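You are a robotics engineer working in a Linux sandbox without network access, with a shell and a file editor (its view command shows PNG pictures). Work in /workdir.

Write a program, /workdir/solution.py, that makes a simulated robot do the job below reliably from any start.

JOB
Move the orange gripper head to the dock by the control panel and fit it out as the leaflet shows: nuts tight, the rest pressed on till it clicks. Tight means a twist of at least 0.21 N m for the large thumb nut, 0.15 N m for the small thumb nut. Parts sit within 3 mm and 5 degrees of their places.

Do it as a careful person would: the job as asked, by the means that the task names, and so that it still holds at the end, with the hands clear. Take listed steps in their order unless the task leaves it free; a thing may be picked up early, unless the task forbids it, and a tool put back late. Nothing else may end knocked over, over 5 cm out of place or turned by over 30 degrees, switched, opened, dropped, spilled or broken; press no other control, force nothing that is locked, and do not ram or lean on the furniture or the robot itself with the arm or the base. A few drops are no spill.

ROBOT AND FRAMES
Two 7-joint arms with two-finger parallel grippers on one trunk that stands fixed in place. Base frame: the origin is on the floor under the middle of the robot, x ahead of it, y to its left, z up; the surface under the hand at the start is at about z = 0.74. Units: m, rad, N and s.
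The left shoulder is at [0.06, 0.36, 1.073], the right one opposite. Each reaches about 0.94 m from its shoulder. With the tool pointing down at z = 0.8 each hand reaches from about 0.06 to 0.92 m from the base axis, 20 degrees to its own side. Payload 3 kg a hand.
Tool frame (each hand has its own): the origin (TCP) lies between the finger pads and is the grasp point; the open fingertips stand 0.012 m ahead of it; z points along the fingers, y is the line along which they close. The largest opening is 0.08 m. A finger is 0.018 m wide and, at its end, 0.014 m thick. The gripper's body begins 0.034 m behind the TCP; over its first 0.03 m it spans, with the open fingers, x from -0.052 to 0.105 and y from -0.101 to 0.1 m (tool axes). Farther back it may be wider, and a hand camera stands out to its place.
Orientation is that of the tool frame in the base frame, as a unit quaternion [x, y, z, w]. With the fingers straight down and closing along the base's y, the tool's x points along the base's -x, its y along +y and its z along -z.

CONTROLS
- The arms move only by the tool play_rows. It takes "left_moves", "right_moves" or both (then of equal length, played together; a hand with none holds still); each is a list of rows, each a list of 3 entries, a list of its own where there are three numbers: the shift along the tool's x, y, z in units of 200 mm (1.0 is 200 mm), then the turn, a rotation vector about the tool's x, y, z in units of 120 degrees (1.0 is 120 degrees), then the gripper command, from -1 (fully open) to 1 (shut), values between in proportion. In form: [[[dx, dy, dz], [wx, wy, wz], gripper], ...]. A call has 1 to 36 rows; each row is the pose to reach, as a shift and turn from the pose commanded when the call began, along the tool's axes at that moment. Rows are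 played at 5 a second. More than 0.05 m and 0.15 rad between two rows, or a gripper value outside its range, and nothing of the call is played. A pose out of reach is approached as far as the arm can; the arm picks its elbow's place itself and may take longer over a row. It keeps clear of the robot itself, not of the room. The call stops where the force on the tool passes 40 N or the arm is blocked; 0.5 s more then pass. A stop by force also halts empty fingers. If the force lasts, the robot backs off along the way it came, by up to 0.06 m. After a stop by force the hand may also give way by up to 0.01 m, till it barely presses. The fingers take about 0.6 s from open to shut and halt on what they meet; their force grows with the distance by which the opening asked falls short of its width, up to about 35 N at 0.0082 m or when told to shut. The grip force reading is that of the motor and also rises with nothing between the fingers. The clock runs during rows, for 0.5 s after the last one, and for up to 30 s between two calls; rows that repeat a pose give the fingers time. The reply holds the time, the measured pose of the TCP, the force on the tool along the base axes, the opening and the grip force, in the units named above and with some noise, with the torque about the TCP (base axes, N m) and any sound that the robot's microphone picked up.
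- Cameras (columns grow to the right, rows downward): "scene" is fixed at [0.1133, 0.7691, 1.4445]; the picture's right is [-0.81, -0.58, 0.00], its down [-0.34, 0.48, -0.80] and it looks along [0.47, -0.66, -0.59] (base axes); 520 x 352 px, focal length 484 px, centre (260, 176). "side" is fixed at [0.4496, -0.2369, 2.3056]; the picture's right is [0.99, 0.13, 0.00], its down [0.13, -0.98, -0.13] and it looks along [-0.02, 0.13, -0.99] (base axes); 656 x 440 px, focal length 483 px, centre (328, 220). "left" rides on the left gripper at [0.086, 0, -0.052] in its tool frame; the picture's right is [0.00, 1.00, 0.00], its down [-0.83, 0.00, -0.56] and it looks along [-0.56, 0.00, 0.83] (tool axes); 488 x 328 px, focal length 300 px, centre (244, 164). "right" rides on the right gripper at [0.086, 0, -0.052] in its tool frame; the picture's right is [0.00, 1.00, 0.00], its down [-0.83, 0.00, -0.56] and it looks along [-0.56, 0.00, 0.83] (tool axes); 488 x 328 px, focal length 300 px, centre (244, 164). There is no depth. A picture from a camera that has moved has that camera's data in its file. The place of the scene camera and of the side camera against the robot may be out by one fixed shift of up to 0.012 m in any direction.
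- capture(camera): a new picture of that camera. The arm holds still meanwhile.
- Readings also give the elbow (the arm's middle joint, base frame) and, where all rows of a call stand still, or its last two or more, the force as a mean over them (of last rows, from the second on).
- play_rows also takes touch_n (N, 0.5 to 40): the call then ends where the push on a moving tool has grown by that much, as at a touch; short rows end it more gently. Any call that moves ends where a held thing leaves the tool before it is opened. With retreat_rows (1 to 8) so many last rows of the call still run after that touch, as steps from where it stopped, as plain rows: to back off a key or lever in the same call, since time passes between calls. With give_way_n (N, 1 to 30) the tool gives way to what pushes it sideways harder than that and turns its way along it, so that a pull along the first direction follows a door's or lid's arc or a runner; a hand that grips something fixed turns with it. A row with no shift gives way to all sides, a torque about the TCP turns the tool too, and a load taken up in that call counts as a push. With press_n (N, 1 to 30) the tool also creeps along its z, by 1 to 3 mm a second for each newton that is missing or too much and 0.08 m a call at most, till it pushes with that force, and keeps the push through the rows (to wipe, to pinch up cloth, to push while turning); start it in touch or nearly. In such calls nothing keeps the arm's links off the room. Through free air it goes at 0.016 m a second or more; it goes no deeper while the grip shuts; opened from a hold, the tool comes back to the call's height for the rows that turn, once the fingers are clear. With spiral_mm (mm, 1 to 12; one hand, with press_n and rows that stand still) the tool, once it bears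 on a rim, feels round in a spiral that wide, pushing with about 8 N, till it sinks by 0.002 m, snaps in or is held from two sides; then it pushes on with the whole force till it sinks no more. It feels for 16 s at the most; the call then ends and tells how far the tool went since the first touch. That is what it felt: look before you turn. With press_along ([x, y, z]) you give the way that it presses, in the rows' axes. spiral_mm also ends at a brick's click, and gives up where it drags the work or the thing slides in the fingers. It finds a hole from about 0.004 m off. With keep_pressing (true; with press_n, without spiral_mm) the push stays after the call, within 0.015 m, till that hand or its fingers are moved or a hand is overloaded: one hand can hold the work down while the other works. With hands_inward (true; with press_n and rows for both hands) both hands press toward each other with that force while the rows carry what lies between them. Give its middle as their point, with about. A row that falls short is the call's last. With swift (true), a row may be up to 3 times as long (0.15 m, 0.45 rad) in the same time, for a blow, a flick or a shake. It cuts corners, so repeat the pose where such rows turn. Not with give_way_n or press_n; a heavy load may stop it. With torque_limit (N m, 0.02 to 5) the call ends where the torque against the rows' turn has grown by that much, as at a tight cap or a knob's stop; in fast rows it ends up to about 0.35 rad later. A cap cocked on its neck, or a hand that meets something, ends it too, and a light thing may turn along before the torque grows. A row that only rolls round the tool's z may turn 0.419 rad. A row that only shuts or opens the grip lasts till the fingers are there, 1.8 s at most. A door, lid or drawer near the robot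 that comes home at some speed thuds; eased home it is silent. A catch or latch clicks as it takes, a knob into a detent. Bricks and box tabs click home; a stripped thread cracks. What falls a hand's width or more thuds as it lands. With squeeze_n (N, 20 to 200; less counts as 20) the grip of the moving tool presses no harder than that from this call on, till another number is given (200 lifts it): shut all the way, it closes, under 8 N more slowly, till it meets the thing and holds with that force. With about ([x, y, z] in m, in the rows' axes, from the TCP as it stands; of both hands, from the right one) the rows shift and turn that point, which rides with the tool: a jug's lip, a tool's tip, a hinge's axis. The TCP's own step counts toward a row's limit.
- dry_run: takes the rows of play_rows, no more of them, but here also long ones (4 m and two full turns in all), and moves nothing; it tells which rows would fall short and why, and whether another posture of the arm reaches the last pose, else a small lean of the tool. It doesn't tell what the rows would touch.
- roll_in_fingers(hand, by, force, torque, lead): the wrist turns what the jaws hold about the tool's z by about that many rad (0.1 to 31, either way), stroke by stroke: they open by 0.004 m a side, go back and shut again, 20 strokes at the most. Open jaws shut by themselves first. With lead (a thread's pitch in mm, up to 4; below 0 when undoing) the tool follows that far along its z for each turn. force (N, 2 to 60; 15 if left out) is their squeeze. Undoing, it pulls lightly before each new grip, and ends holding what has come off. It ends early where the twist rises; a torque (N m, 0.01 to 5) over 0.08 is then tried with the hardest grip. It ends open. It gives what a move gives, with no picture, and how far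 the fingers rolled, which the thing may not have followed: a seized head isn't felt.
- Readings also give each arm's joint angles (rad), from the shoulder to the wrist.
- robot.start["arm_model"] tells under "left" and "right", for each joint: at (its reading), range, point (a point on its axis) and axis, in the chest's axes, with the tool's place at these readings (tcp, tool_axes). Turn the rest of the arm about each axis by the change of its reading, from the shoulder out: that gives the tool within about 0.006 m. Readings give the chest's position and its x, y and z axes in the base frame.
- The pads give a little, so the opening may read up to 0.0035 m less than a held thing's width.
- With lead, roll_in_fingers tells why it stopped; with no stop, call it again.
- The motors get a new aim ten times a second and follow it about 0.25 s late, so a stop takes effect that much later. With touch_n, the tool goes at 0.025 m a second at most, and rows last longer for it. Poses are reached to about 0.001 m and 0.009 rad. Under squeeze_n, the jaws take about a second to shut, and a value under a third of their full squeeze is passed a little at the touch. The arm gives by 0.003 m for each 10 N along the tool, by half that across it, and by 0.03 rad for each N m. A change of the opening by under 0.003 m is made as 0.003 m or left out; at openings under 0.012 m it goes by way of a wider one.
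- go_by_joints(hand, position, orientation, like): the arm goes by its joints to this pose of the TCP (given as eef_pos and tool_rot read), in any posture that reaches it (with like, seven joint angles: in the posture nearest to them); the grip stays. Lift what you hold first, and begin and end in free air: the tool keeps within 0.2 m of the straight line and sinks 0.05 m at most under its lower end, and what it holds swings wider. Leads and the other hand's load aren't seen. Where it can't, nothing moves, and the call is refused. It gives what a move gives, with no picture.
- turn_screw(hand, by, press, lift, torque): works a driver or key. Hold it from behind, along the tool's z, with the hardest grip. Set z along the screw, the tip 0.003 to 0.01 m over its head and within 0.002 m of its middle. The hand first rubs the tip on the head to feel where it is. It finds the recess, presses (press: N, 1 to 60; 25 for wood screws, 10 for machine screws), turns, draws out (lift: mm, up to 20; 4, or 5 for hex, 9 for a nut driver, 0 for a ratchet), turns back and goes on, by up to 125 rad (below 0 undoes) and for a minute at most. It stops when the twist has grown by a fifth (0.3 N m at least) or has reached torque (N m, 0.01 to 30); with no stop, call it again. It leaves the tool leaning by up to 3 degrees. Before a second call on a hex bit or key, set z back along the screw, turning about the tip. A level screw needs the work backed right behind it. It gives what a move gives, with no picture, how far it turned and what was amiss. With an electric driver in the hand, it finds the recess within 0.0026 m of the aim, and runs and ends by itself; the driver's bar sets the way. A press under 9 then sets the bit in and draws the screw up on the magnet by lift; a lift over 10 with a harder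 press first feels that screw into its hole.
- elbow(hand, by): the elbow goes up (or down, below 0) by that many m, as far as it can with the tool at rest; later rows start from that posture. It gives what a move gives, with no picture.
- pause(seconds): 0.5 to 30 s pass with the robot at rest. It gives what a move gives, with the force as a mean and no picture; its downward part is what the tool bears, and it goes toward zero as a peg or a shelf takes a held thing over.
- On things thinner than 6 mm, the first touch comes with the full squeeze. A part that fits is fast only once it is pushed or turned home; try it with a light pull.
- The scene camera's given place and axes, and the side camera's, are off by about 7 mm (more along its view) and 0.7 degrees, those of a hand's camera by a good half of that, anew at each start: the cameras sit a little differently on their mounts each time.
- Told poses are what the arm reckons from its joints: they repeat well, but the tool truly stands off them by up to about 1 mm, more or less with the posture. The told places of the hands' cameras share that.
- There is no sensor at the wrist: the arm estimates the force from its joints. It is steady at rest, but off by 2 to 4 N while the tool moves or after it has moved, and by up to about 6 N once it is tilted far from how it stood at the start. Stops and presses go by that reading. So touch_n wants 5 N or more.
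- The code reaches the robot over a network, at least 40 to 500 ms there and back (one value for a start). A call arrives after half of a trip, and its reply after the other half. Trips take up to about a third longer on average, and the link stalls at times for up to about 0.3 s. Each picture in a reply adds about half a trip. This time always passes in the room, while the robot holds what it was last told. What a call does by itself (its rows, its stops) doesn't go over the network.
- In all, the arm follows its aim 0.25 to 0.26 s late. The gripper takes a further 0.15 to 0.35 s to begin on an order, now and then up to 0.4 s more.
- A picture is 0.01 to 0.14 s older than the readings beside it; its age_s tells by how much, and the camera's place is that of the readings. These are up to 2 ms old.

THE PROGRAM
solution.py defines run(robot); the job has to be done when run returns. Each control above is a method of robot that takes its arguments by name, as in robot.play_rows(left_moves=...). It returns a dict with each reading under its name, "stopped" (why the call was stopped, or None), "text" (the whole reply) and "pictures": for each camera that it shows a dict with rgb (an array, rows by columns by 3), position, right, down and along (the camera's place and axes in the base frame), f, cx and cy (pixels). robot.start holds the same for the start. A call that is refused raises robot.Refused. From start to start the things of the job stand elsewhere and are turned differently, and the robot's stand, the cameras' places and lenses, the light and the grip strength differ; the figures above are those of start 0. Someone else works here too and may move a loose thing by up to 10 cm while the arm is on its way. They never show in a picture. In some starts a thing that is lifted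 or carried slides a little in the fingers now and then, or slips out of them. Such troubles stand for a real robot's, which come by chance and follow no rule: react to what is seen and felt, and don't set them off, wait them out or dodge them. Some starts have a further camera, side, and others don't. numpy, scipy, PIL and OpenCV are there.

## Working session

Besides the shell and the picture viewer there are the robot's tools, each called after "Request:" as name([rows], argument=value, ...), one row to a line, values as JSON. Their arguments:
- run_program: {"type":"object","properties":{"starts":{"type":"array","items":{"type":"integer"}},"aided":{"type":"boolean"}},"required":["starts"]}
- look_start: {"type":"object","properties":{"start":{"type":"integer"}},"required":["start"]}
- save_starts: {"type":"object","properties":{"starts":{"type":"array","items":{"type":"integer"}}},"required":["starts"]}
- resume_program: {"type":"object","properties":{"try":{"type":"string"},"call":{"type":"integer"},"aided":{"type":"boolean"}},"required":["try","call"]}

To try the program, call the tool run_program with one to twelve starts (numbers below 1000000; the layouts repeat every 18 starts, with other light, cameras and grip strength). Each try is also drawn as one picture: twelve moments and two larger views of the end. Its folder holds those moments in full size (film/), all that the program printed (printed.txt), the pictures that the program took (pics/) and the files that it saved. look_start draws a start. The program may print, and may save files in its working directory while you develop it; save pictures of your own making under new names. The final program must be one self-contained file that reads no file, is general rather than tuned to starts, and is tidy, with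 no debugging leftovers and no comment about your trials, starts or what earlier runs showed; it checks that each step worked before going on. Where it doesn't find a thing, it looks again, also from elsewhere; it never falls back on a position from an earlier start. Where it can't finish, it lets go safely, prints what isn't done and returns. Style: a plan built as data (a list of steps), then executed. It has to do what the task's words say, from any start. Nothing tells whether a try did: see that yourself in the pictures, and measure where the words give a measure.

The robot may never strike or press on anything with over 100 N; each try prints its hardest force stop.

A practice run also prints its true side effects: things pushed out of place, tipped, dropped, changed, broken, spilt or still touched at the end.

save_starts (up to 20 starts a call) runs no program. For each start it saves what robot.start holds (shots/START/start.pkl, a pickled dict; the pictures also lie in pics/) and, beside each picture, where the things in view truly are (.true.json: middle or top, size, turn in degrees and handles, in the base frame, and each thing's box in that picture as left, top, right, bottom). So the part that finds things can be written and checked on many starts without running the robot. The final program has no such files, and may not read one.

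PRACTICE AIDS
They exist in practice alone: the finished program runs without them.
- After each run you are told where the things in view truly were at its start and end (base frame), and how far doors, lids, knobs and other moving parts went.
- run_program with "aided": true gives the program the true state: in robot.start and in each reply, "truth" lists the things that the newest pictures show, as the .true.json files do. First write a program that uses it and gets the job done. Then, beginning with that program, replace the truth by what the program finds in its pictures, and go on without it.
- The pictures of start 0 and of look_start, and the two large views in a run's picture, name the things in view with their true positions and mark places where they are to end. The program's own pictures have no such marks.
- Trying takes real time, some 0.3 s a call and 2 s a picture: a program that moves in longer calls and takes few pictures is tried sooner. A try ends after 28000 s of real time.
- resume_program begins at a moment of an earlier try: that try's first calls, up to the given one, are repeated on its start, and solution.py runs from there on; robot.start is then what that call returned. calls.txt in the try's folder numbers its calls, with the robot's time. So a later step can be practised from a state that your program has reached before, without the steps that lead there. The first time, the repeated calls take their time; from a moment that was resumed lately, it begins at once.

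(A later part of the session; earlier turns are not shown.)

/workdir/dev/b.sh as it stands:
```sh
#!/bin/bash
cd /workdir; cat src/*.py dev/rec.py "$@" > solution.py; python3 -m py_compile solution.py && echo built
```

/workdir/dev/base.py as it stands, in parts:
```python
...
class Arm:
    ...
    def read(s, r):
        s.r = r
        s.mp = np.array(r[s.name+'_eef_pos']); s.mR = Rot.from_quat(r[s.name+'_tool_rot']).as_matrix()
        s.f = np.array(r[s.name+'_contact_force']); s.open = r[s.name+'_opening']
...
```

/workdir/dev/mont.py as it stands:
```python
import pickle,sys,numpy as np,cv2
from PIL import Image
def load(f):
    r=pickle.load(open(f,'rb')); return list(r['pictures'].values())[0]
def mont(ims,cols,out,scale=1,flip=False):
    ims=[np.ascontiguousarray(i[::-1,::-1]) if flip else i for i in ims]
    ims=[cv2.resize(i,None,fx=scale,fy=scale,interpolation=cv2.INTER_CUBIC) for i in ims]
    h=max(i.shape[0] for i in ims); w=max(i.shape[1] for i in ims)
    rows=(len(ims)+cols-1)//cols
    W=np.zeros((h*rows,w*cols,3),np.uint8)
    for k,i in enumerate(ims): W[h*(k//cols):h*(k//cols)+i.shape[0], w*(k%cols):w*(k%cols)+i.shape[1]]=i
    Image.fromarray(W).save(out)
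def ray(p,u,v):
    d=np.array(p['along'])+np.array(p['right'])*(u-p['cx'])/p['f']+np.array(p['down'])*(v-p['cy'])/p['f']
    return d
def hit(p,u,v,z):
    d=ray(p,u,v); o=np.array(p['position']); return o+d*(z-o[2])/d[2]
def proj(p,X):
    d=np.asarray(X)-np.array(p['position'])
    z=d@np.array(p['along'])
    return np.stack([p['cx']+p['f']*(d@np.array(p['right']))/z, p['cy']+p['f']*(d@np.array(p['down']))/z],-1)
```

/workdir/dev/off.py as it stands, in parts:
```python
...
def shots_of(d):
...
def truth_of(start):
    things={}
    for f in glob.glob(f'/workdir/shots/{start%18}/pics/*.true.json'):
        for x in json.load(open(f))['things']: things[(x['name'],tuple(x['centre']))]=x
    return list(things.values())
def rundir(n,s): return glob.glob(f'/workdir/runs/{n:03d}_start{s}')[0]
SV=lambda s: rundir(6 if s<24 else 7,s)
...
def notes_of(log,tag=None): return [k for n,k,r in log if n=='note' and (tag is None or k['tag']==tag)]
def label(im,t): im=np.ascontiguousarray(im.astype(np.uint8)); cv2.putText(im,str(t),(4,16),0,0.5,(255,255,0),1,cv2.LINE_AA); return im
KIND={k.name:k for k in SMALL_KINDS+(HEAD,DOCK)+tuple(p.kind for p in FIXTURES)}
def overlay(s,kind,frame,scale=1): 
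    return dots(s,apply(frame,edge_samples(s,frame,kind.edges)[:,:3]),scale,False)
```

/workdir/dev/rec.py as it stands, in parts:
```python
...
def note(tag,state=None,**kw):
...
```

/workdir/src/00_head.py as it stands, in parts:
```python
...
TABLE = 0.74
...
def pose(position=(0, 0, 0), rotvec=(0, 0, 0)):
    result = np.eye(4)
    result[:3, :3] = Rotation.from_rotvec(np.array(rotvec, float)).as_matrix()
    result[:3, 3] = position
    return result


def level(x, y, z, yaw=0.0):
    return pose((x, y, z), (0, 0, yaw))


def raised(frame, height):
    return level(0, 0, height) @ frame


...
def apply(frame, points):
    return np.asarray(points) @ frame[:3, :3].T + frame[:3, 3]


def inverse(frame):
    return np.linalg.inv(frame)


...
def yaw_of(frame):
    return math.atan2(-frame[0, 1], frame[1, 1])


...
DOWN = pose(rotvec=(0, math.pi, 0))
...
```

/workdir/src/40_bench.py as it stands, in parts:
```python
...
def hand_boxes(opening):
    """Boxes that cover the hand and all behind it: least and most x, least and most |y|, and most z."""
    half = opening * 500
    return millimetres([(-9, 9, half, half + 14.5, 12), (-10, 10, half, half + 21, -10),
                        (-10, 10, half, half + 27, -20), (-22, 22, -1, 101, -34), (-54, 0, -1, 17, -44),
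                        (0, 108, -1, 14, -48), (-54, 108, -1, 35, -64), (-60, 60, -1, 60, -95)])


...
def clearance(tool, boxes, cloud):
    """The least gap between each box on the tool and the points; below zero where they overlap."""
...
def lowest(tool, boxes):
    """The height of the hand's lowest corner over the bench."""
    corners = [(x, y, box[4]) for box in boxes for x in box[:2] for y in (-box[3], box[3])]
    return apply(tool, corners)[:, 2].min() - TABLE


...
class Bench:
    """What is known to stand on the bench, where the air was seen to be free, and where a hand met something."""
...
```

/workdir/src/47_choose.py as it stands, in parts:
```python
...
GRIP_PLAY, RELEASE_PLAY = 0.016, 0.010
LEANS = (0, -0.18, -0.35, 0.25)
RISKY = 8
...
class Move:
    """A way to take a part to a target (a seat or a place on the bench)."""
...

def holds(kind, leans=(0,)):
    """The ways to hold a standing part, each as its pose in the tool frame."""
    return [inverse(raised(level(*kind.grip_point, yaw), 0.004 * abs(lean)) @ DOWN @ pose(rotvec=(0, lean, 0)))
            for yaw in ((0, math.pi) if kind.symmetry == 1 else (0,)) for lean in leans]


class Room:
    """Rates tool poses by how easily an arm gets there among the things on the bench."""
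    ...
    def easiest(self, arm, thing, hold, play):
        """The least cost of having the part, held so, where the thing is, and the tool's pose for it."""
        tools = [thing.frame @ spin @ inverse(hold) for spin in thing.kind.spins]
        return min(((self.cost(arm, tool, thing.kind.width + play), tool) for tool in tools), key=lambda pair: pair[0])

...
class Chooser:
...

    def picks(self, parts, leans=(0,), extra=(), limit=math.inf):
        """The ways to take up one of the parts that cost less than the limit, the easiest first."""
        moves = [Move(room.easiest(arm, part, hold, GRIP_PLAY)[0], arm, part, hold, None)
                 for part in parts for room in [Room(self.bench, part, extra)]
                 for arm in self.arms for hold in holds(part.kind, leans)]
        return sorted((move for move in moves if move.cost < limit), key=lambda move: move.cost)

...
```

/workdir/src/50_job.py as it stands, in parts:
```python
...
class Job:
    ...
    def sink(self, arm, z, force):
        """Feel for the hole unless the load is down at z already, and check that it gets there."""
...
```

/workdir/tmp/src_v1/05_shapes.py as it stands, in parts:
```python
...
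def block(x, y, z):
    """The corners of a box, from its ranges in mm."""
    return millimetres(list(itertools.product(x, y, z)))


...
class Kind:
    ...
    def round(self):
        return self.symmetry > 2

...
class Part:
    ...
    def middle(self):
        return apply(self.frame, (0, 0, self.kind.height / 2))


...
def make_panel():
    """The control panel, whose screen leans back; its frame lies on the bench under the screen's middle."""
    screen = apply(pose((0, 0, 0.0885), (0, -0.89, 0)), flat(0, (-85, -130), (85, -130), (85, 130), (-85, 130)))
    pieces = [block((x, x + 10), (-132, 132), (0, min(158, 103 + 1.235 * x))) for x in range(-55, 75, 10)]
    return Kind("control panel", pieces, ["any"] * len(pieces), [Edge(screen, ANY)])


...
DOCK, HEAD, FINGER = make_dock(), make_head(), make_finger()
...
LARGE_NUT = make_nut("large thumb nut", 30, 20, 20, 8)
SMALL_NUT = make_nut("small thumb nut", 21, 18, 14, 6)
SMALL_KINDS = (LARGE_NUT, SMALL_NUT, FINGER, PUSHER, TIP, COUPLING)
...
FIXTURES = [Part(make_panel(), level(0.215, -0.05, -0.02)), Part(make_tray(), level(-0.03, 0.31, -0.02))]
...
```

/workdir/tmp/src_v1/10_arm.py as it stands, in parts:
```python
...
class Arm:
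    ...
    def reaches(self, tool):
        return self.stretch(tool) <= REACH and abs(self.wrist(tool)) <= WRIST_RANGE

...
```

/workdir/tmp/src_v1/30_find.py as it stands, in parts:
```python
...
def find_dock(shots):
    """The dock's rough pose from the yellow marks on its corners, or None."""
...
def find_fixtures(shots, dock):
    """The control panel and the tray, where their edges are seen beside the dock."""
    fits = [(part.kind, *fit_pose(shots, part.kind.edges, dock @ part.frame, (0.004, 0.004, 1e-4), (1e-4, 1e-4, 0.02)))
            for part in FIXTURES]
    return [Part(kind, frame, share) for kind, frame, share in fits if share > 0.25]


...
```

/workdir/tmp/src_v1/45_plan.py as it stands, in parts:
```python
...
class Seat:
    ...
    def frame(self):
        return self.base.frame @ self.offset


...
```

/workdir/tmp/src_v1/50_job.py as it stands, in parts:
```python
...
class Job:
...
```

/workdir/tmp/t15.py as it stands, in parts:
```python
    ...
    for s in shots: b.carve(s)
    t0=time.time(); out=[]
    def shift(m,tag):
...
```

View /workdir/tmp/a.png

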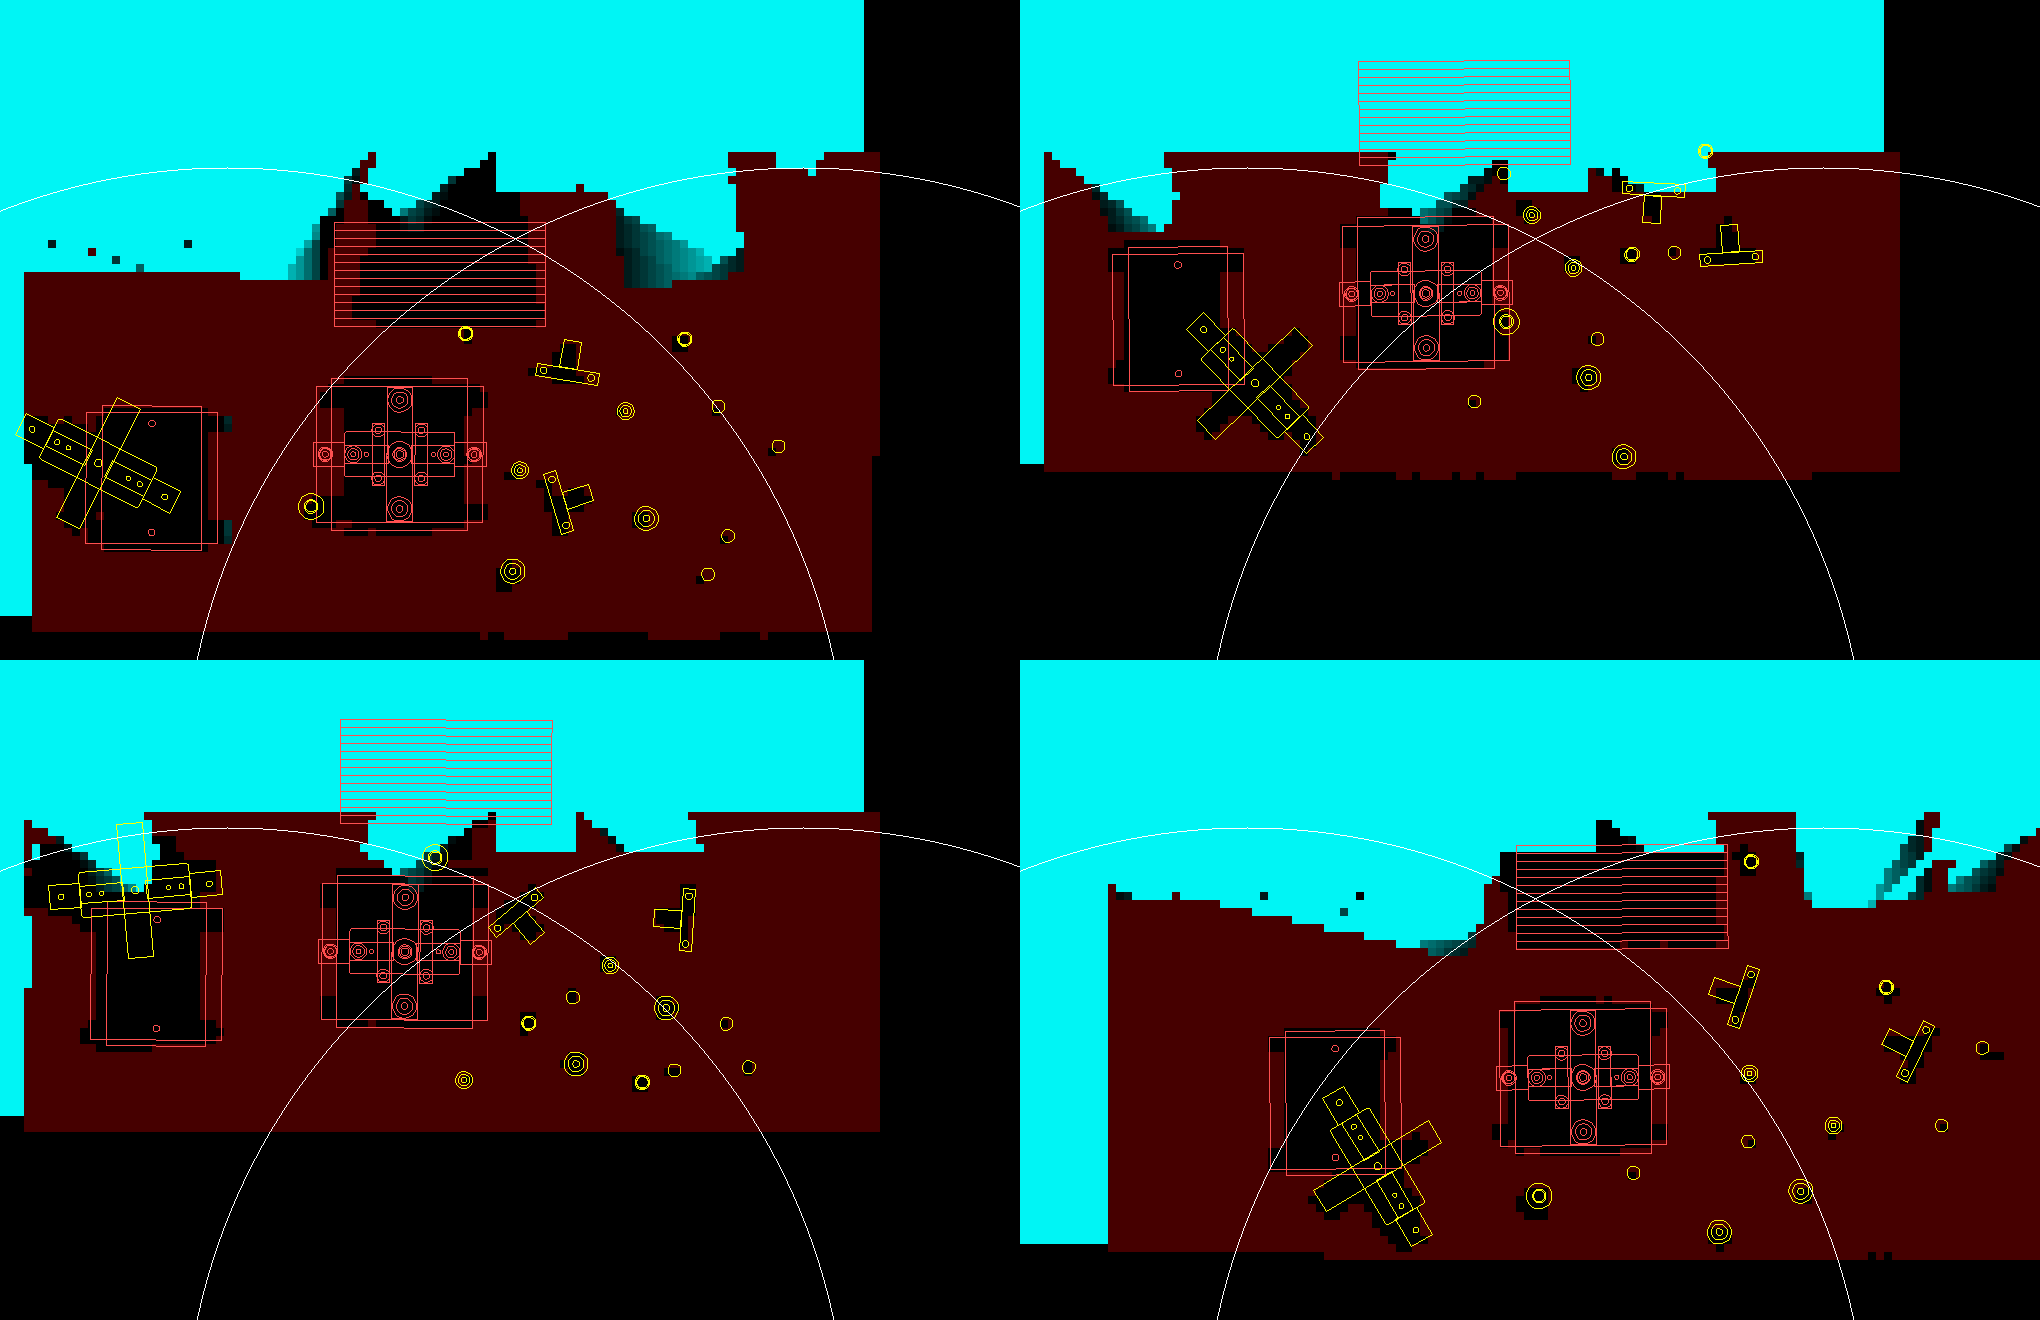

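```bash
cd /workdir; cat > tmp/t27.py <<'EOF'
exec(open('/workdir/dev/off.py').read())
for x in truth_of(7):
    if x['name'] not in [k.name for k in SMALL_KINDS]: print(x)
arms,shots,log=shots_of(rundir(14,43)); dock=notes_of(log,'calibrated')[0]['dock']
fx=find_fixtures(shots[:12],dock); p=fx[0]; print(p.frame[:3,3])
ims=[]
for c in (654,660,662,664):
    s=[s for s in shots if s.call>=c][0]
    ims.append(label(overlay(s,p.kind,p.frame,2),s.call))
mont(ims,2,'tmp/a.png')
EOF
python3 tmp/t27.py
```

```text
{'name': 'orange gripper head', 'centre': [0.566, 0.351, 0.792], 'size': [0.216, 0.168, 0.087], 'yaw': -136.0, 'tilt': 6, 'foot_top_z': [0.735, 0.849], 'box': [255, 0, 433, 83]}
{'name': 'leaflet', 'centre': [0.983, 0.483, 0.873], 'size': [0.42, 0.193, 0.265], 'yaw': -82.0, 'tilt': 0, 'foot_top_z': [0.74, 1.005], 'box': [238, 218, 488, 328]}
[0.895  0.0895 0.7398]
```

View /workdir/tmp/a.png

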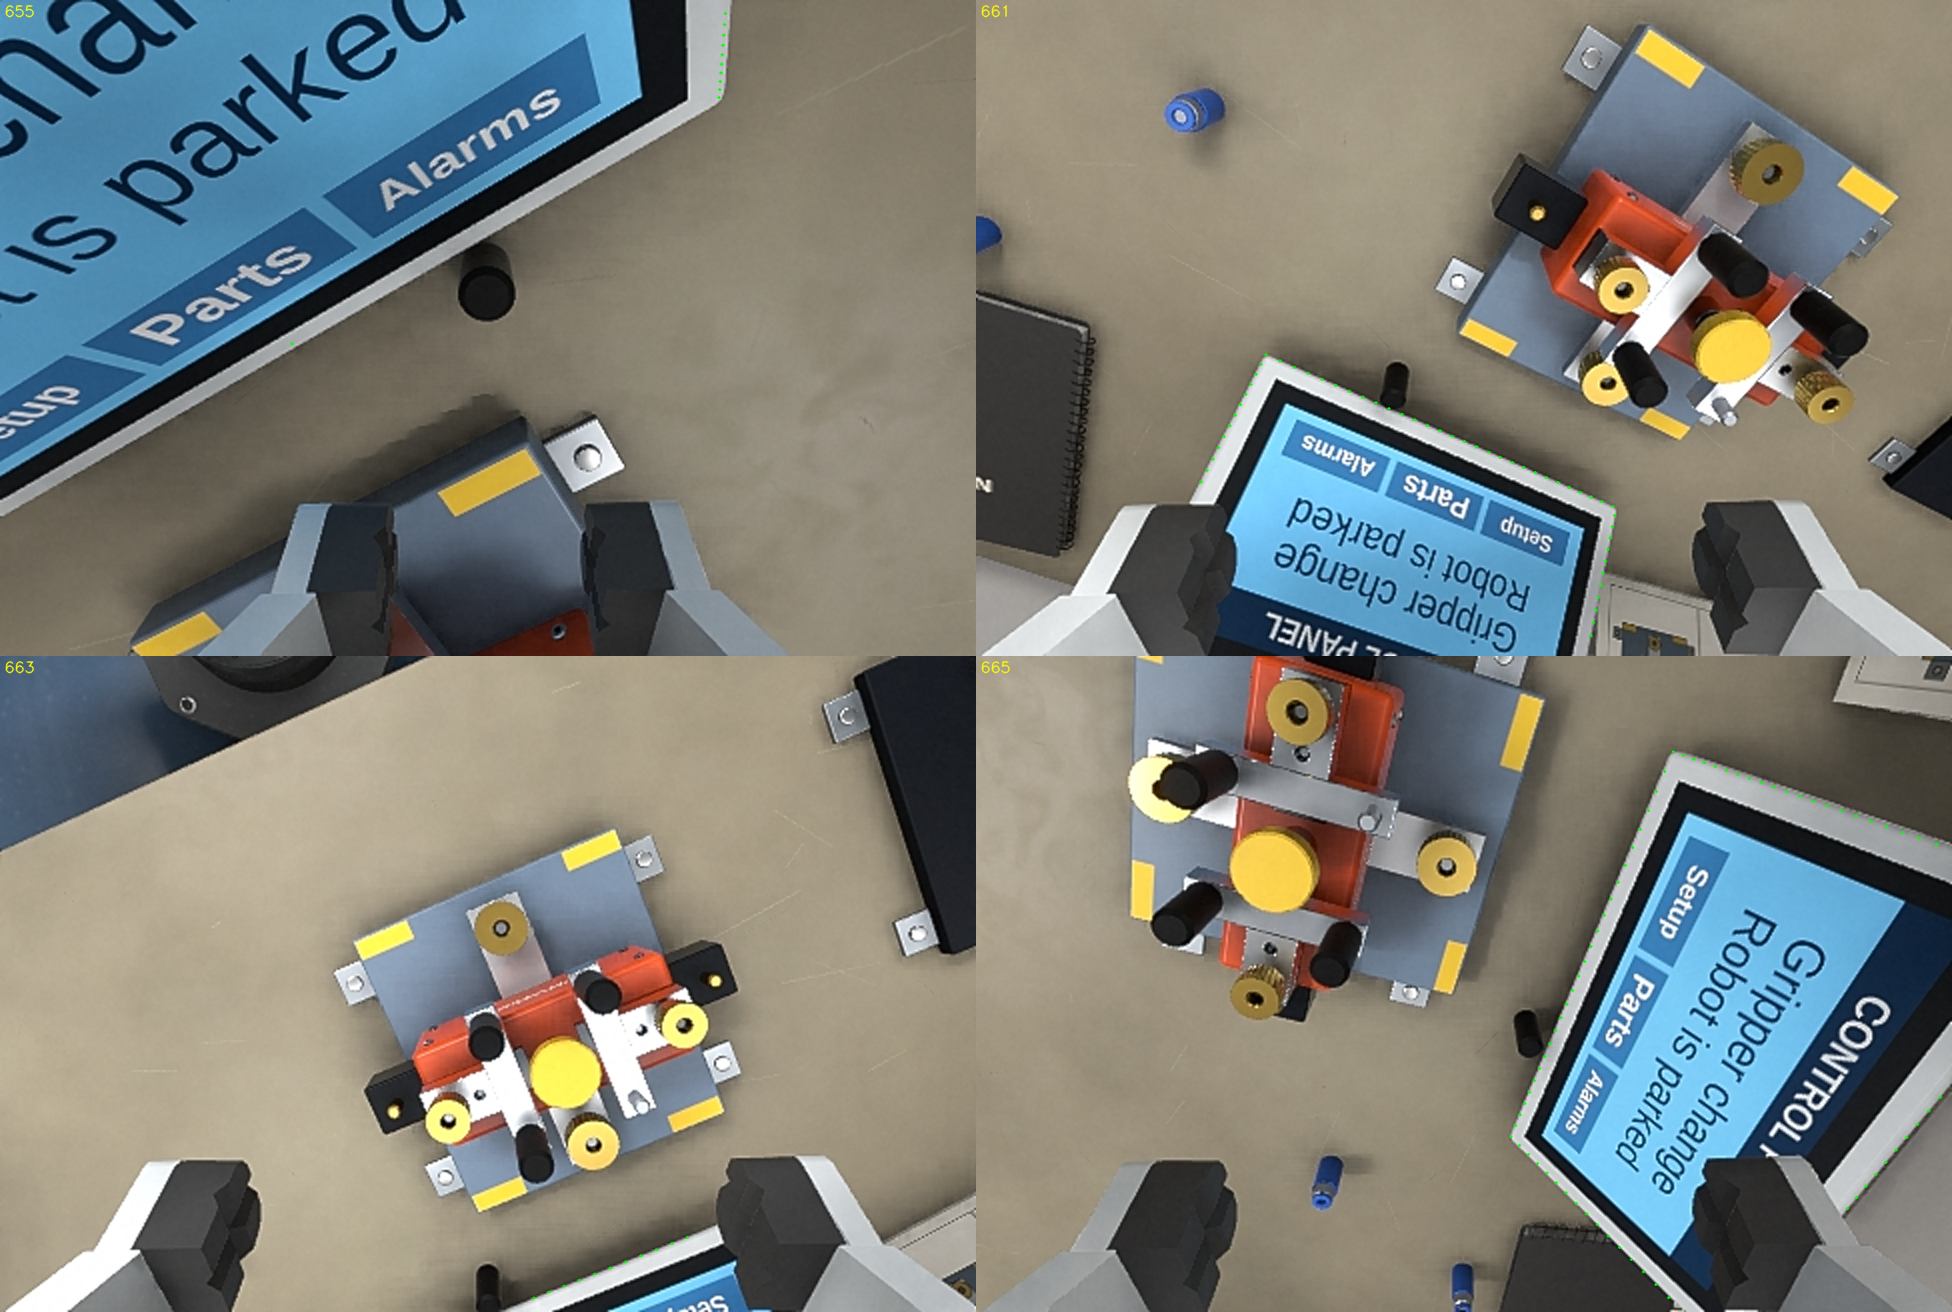

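```bash
cd /workdir; python3 - <<'EOF'
def sub(f,a,b):
    s=open(f).read(); assert s.count(a)==1,(f,a,s.count(a)); open(f,'w').write(s.replace(a,b))
sub('src/05_shapes.py','[block((x, x + 10), (-132, 132), (0, min(158, 103 + 1.235 * x))) for x in range(-55, 75, 10)]','[block((x, x + 5), (-131, 131), (0, min(158, 93 + 1.235 * x))) for x in range(-54, 75, 5)]')
sub('src/47_choose.py','LEANS = (0, -0.18, -0.35, 0.25)','LEANS = (0, -0.18, -0.35, -0.47, 0.25, 0.5, 0.7)')
s=open('tmp/t15.py').read().replace("    t0=time.time(); out=[]","    if os.environ.get('FREE'): b.free[:]=True\n    t0=time.time(); out=[]")
open('tmp/t15.py','w').write(s)
EOF
export FREE=1; (python3 tmp/t15.py 18 19 20 21 22 23 24 25 26 > tmp/o1.txt 2>&1 &  python3 tmp/t15.py 27 28 29 30 31 32 33 34 35 > tmp/o2.txt 2>&1; wait); cat tmp/o1.txt tmp/o2.txt
```

```text
0 4s h:r n:r n:r f:r [relay finger r1.2 lean0.00->[ 0.41 -0.21]] f:l n:r n:r p:r t:r t:r t:r t:r c:r [relay coupling r3.8 lean0.47->[ 0.39 -0.23]] c:l
1 4s h:l n:l n:r f:r f:l n:r n:l p:r t:r t:r t:r t:r c:r c:l
2 4s h:l n:l [relay nut r0.0 lean0.00->[ 0.51 -0.15]] n:l f:r [relay finger r0.1 lean0.00->[ 0.53 -0.13]] f:l n:l n:l p:l t:l t:r t:r1+2 [relay tip r1.4 lean0.00->[ 0.61 -0.03]] t:l c:r [relay coupling r0.0 lean0.00->[ 0.47 -0.17]] c:l
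3 4s h:l n:l n:r f:r f:r n:r n:r p:l t:r t:r t:r t:l c:r DOUBT FAIL blue air coupling
4 4s h:l n:l n:l f:r f:r n:l [relay nut r2.3 lean0.18->[ 0.51 -0.13]] n:r p:l t:l t:r t:r t:r c:r c:r
5 4s h:l n:l n:l f:r f:r n:l n:l p:l t:l t:r t:l t:r c:r c:r
6 4s [clear finger r0.1 lean0.00->[ 0.45 -0.09]] h:l n:l n:r f:r f:r n:l n:r p:l t:l t:r t:r t:r c:l c:r
7 3s [clear pusher l0.5 lean0.00->[0.53 0.01]] h:l n:l n:l f:r [relay finger r1.3 lean0.00->[ 0.53 -0.13]] f:l n:l [relay nut l2.5 lean0.25->[ 0.53 -0.13]] n:l p:l t:l t:l t:r DOUBT FAIL black finger tip c:r [relay coupling r2.4 lean0.18->[ 0.53 -0.13]] c:l
8 4s h:l n:l n:l f:r [relay finger r0.8 lean0.00->[ 0.47 -0.09]] f:l n:r n:l p:l t:r t:r t:r t:r c:l c:r
9 4s h:l n:l n:l f:r f:r n:l n:r p:r t:l t:r t:r t:r c:r c:r
10 4s [clear tip r0.5 lean0.00->[ 0.37 -0.05]] h:l n:r n:r f:r f:l n:r n:r p:l t:l t:r t:r t:r c:r c:r
11 4s h:l n:l n:l f:l [relay finger r0.2 lean0.00->[ 0.43 -0.11]] f:l n:r n:l p:l t:l t:r t:r t:r c:r c:r
12 3s h:l n:r n:r f:r [relay finger r1.6 lean0.18->[0.43 0.09]] f:r n:r n:r p:l t:r t:r t:r t:r c:r c:r
13 3s h:l n:r n:r f:r f:r n:r n:r4+0 p:l t:r t:r t:r t:r c:r c:r
14 4s [clear nut r0.8 lean0.00->[ 0.53 -0.13]] h:l n:l n:r f:r f:r n:r n:r p:l t:r t:r t:r t:r c:l c:r
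15 4s h:l n:r n:l f:r f:r n:r n:r p:l t:l t:r t:r t:r c:l c:l
16 4s [clear finger r0.9 lean0.00->[0.51 0.15]] h:l n:l [relay nut r0.0 lean0.00->[ 0.51 -0.01]] n:l f:l [relay finger r0.1 lean0.00->[0.51 0.15]] f:l n:l n:l [relay pusher l3.1 lean0.25->[0.51 0.11]] p:l t:l t:l t:r [relay tip r0.0 lean0.00->[0.51 0.01]] t:l c:l c:l
17 3s h:l n:r n:r f:r [relay finger r0.5 lean0.00->[ 0.41 -0.23]] f:l n:r n:r p:l t:r t:r t:r t:r c:r c:r
```

```bash
cd /workdir; cat > tmp/t28.py <<'EOF'
exec(open('/workdir/dev/off.py').read())
for st,xy in ((21,(0.628,0.063)),(25,(0.828,0.04))):
    arms,shots,log=shots_of(SV(st)); T=truth_of(st); arms=list(arms.values())
    b=Bench(); d=Part(DOCK,find_dock(shots)); b.fixed+=[d]+[Part(p.kind,d.frame@p.frame) for p in FIXTURES]; b.free[:]=True
    print(d.frame[:2,3],math.degrees(yaw_of(d.frame)))
    b.loose=[Part(KIND[x['name']],level(*x['centre'][:2],TABLE+(0.006 if 'head' in x['name'] else 0),math.radians(x['yaw']))) for x in T if x['name'] in KIND]
    p=min(b.loose,key=lambda p:math.dist(p.frame[:2,3],xy)); room=Room(b,p); boxes=hand_boxes(p.kind.width+GRIP_PLAY)
    for lean,hold in zip(LEANS,holds(p.kind,LEANS)):
        o=[]
        for sp in p.kind.spins:
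            t=p.frame@sp@inverse(hold); g=clearance(t,boxes,room.known); o.append((g.min(),round(math.degrees(yaw_of(t))),(g*1e3).round(1),round(lowest(t,boxes)*1e3,1),[a.reaches(t) for a in arms]))
        o.sort(key=lambda x:-x[0])
        for x in o[:2]: print(lean,*x[1:])
EOF
python3 tmp/t28.py
```

```text
[0.4769 0.1453] -0.12432488739986078
0 6 [-2.3  5.4  9.3  5.8 -2.7 26.   4.9 12.4] 17.0 [True, True]
0 -9 [-3.6  3.3  7.1  2.1 -2.7 26.   4.9 11.2] 17.0 [True, True]
-0.18 6 [-3.   6.4 11.4 11.3  7.  31.5 16.2 26. ] 16.3 [True, True]
-0.18 -9 [-4.3  4.7  9.1  6.9  6.3 31.1 14.4 25.3] 16.3 [True, True]
-0.35 6 [-4.1  7.4 12.9 16.5 13.4 14.6 24.2 40.3] 16.0 [True, True]
-0.35 -9 [-5.   6.7 12.  10.8 13.  14.5 23.3 36.6] 16.0 [True, True]
-0.47 6 [-4.8  9.8 15.9 18.5 21.6  4.1 14.4 49.9] 16.1 [True, True]
-0.47 -9 [-5.3  8.7 14.8 14.9 20.4  3.7 14.2 41. ] 16.1 [True, True]
0.25 156 [-6.2  2.5  5.4 -2.9 25.3 -6.7 -2.6 22.8] 16.1 [True, True]
0.25 -174 [-3.4  6.8 12.1 13.6 29.8 -7.  -2.  32.2] 16.1 [True, True]
0.5 -174 [-4.5 10.4 16.7 19.5 18.1 10.4 18.9 48.4] 16.2 [True, True]
0.5 171 [-5.1  9.3 15.3 16.  17.8 10.1 17.9 38.6] 16.2 [True, True]
0.7 -174 [-3.5 13.3 20.3 19.2  8.  30.2 18.5 32.6] 16.8 [True, True]
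0.7 171 [-4.3 11.4 18.3 14.5  7.8 29.2 18.4 23.9] 16.8 [True, True]
[0.6782 0.1374] 0.4529206251337393
0 -6 [ 0.9  4.5  8.3  3.8 -2.  28.9  5.3 13.5] 15.0 [False, False]
0 9 [-0.4  4.5  8.3  3.8 -2.3 27.2  3.9 12.8] 15.0 [False, False]
-0.18 -6 [ 0.7  7.7 11.9  9.4  5.9 30.8 15.1 26.2] 14.3 [False, False]
-0.18 9 [-0.8  7.4 11.9  9.4  5.8 30.4 14.7 24.9] 14.3 [False, False]
-0.35 -6 [-0.2 10.6 14.3 15.  16.1 13.5 24.6 40. ] 14.0 [True, False]
-0.35 9 [-1.5  8.7 14.  15.4 15.  18.  24.5 39.5] 14.0 [True, False]
-0.47 -6 [-1.1 10.7 14.8 18.8 21.5  2.1 12.7 40.8] 14.1 [True, False]
-0.47 9 [-2.1  8.9 14.7 20.  20.8 13.9 13.3 48.3] 14.1 [True, True]
0.25 159 [-4.7  2.1  6.6 -1.  26.4 -6.4 -3.6 21.9] 14.1 [True, False]
0.25 -156 [-5.7  1.9  6.  -1.5 25.9 -7.  -3.6 21.8] 14.1 [False, False]
0.5 174 [-1.4 10.6 15.5 19.3 16.2 10.8 21.7 38.5] 14.2 [True, True]
0.5 -171 [-2.4  9.3 15.4 20.5 16.  10.2 20.7 46.9] 14.2 [True, True]
0.7 174 [-2.6 14.6 20.8 17.1  7.  31.  17.2 26.8] 14.8 [True, True]
0.7 -171 [-3.5 13.3 20.4 15.4  8.1 30.1 17.1 31.3] 14.8 [True, True]
```

```bash
cd /workdir; python3 - <<'EOF'
def sub(f,a,b,n=1):
    s=open(f).read(); assert s.count(a)==n,(f,a,s.count(a)); open(f,'w').write(s.replace(a,b))
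C='src/47_choose.py'
sub(C,'LEANS = (0, -0.18, -0.35, -0.47, 0.25, 0.5, 0.7)','''# Ways to grip: the tool's lean, and how far the pads stand off the part's middle.
PLAIN = [(0, 0)]
AWKWARD = list(itertools.product((0, -0.18, -0.35, -0.47, 0.25, 0.5, 0.7), (0, -0.004, 0.004)))''')
sub(C,'''def holds(kind, leans=(0,)):
    """The ways to hold a standing part, each as its pose in the tool frame."""
    return [inverse(raised(level(*kind.grip_point, yaw), 0.004 * abs(lean)) @ DOWN @ pose(rotvec=(0, lean, 0)))
            for yaw in ((0, math.pi) if kind.symmetry == 1 else (0,)) for lean in leans]
''','''def holds(kind, ways=PLAIN):
    """The ways to hold a standing part, each as its pose in the tool frame."""
    return [inverse(raised(level(*kind.grip_point, yaw), 0.004 * abs(lean)) @ DOWN @ pose(rotvec=(0, lean, 0))
                    @ level(aside, 0, 0))
            for yaw in ((0, math.pi) if kind.symmetry == 1 else (0,)) for lean, aside in ways]
''')
sub(C,'def picks(self, parts, leans=(0,), extra=(), limit=math.inf):','def picks(self, parts, ways=PLAIN, extra=(), limit=math.inf):')
sub(C,'''        moves = [Move(room.easiest(arm, part, hold, GRIP_PLAY)[0], arm, part, hold, None)
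                 for part in parts for room in [Room(self.bench, part, extra)]
                 for arm in self.arms for hold in holds(part.kind, leans)]
''','''        moves = [Move(room.easiest(arm, part, hold, GRIP_PLAY)[0] + 150 * abs(apply(hold, part.kind.grip_point)[0]),
                      arm, part, hold, None)
                 for part in parts for room in [Room(self.bench, part, extra)]
                 for arm in self.arms for hold in holds(part.kind, ways)]
''')
sub(C,'LEANS','AWKWARD',2)
EOF
export FREE=1; (python3 tmp/t15.py 18 19 20 21 22 23 24 25 26 > tmp/o1.txt 2>&1 &  python3 tmp/t15.py 27 28 29 30 31 32 33 34 35 > tmp/o2.txt 2>&1; wait); cat tmp/o1.txt tmp/o2.txt
```

```text
0 8s h:r n:r n:r f:r [relay finger r1.2 lean0.00->[ 0.41 -0.21]] f:l n:r n:r p:r t:r t:r t:r t:r c:r [relay coupling r3.9 lean0.35->[ 0.39 -0.23]] c:l
1 8s h:l n:l n:r f:r f:l n:r n:l p:r t:r t:r t:r t:r c:r c:l
2 9s h:l n:l [relay nut r0.0 lean0.00->[ 0.51 -0.15]] n:l f:r [relay finger r0.1 lean0.00->[ 0.53 -0.13]] f:l n:l n:l p:l t:l t:r t:r1+2 [relay tip r1.4 lean0.00->[ 0.61 -0.03]] t:l c:r [relay coupling r0.0 lean0.00->[ 0.47 -0.17]] c:l
3 10s [clear coupling r3.1 lean0.18->[ 0.51 -0.07]] h:l n:l n:r f:r f:r n:r n:r p:l t:r t:r t:r t:l c:l c:r
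4 9s h:l n:l n:l f:r f:r n:l [relay nut r2.3 lean0.18->[ 0.51 -0.13]] n:r p:l t:l t:r t:r t:r c:r c:r
5 8s h:l n:l n:l f:r f:r n:l n:l p:l t:l t:r t:l t:r c:r c:r
6 8s [clear finger r0.1 lean0.00->[ 0.45 -0.09]] h:l n:l n:r f:r f:r n:l n:r p:l t:l t:r t:r t:r c:l c:r
7 8s [clear pusher l0.5 lean0.00->[0.53 0.01]] h:l n:l n:l f:r [relay finger r1.3 lean0.00->[ 0.53 -0.13]] f:l n:l [relay nut l2.5 lean0.25->[ 0.53 -0.13]] n:l p:l t:l t:l t:r [relay tip l5.4 lean0.50->[0.53 0.03]] t:l c:r [relay coupling r2.5 lean0.18->[ 0.53 -0.13]] c:l
8 10s h:l n:l n:l f:r [relay finger r0.8 lean0.00->[ 0.47 -0.09]] f:l n:r n:l p:l t:r t:r t:r t:r c:l c:r
9 9s h:l n:l n:l f:r f:r n:l n:r p:r t:l t:r t:r t:r c:r c:r
10 9s [clear tip r0.5 lean0.00->[ 0.37 -0.05]] h:l n:r n:r f:r f:l n:r n:r p:l t:l t:r t:r t:r c:r c:r
11 9s h:l n:l n:l f:l [relay finger r0.2 lean0.00->[ 0.43 -0.11]] f:l n:r n:l p:l t:l t:r t:r t:r c:r c:r
12 8s h:l n:r n:r f:r [relay finger r1.6 lean0.18->[0.43 0.09]] f:r n:r n:r p:l t:r t:r t:r t:r c:r c:r
13 8s h:l n:r n:r f:r f:r n:r n:r4+0 p:l t:r t:r t:r t:r c:r c:r
14 9s [clear nut r0.8 lean0.00->[ 0.53 -0.13]] h:l n:l n:r f:r f:r n:r n:r p:l t:r t:r t:r t:r c:l c:r
15 8s h:l n:r n:l f:r f:r n:r n:r p:l t:l t:r t:r t:r c:l c:l
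16 8s [clear finger r0.9 lean0.00->[0.51 0.15]] h:l n:l [relay nut r0.0 lean0.00->[ 0.51 -0.01]] n:l f:l [relay finger r0.1 lean0.00->[0.51 0.15]] f:l n:l n:l [relay pusher l3.1 lean0.25->[0.51 0.11]] p:l t:l t:l t:r [relay tip r0.0 lean0.00->[0.51 0.01]] t:l c:l c:l
17 7s h:l n:r n:r f:r [relay finger r0.5 lean0.00->[ 0.41 -0.23]] f:l n:r n:r p:l t:r t:r t:r t:r c:r c:r
```

```bash
cd /workdir; cat > dev/fast.py <<'EOF'

def _screw(self, arm, z, thread): self.sink(arm, z + thread.length, 8)
Job.screw_on = _screw
_cs = Job.check_seated
def _check(self, arm, part):
    _cs(self, arm, Part(part.kind, raised(part.frame, {LARGE_NUT: .0075, SMALL_NUT: .006}.get(part.kind, 0))))
Job.check_seated = _check
TRIES = 3
_ps = Job.persist
def _persist(self, *a):
    try: _ps(self, *a)
    except Trouble as t: note("trouble", what="GAVE UP " + str(t))
Job.persist = _persist
EOF
dev/b.sh dev/fast.py
```

```text
built
```

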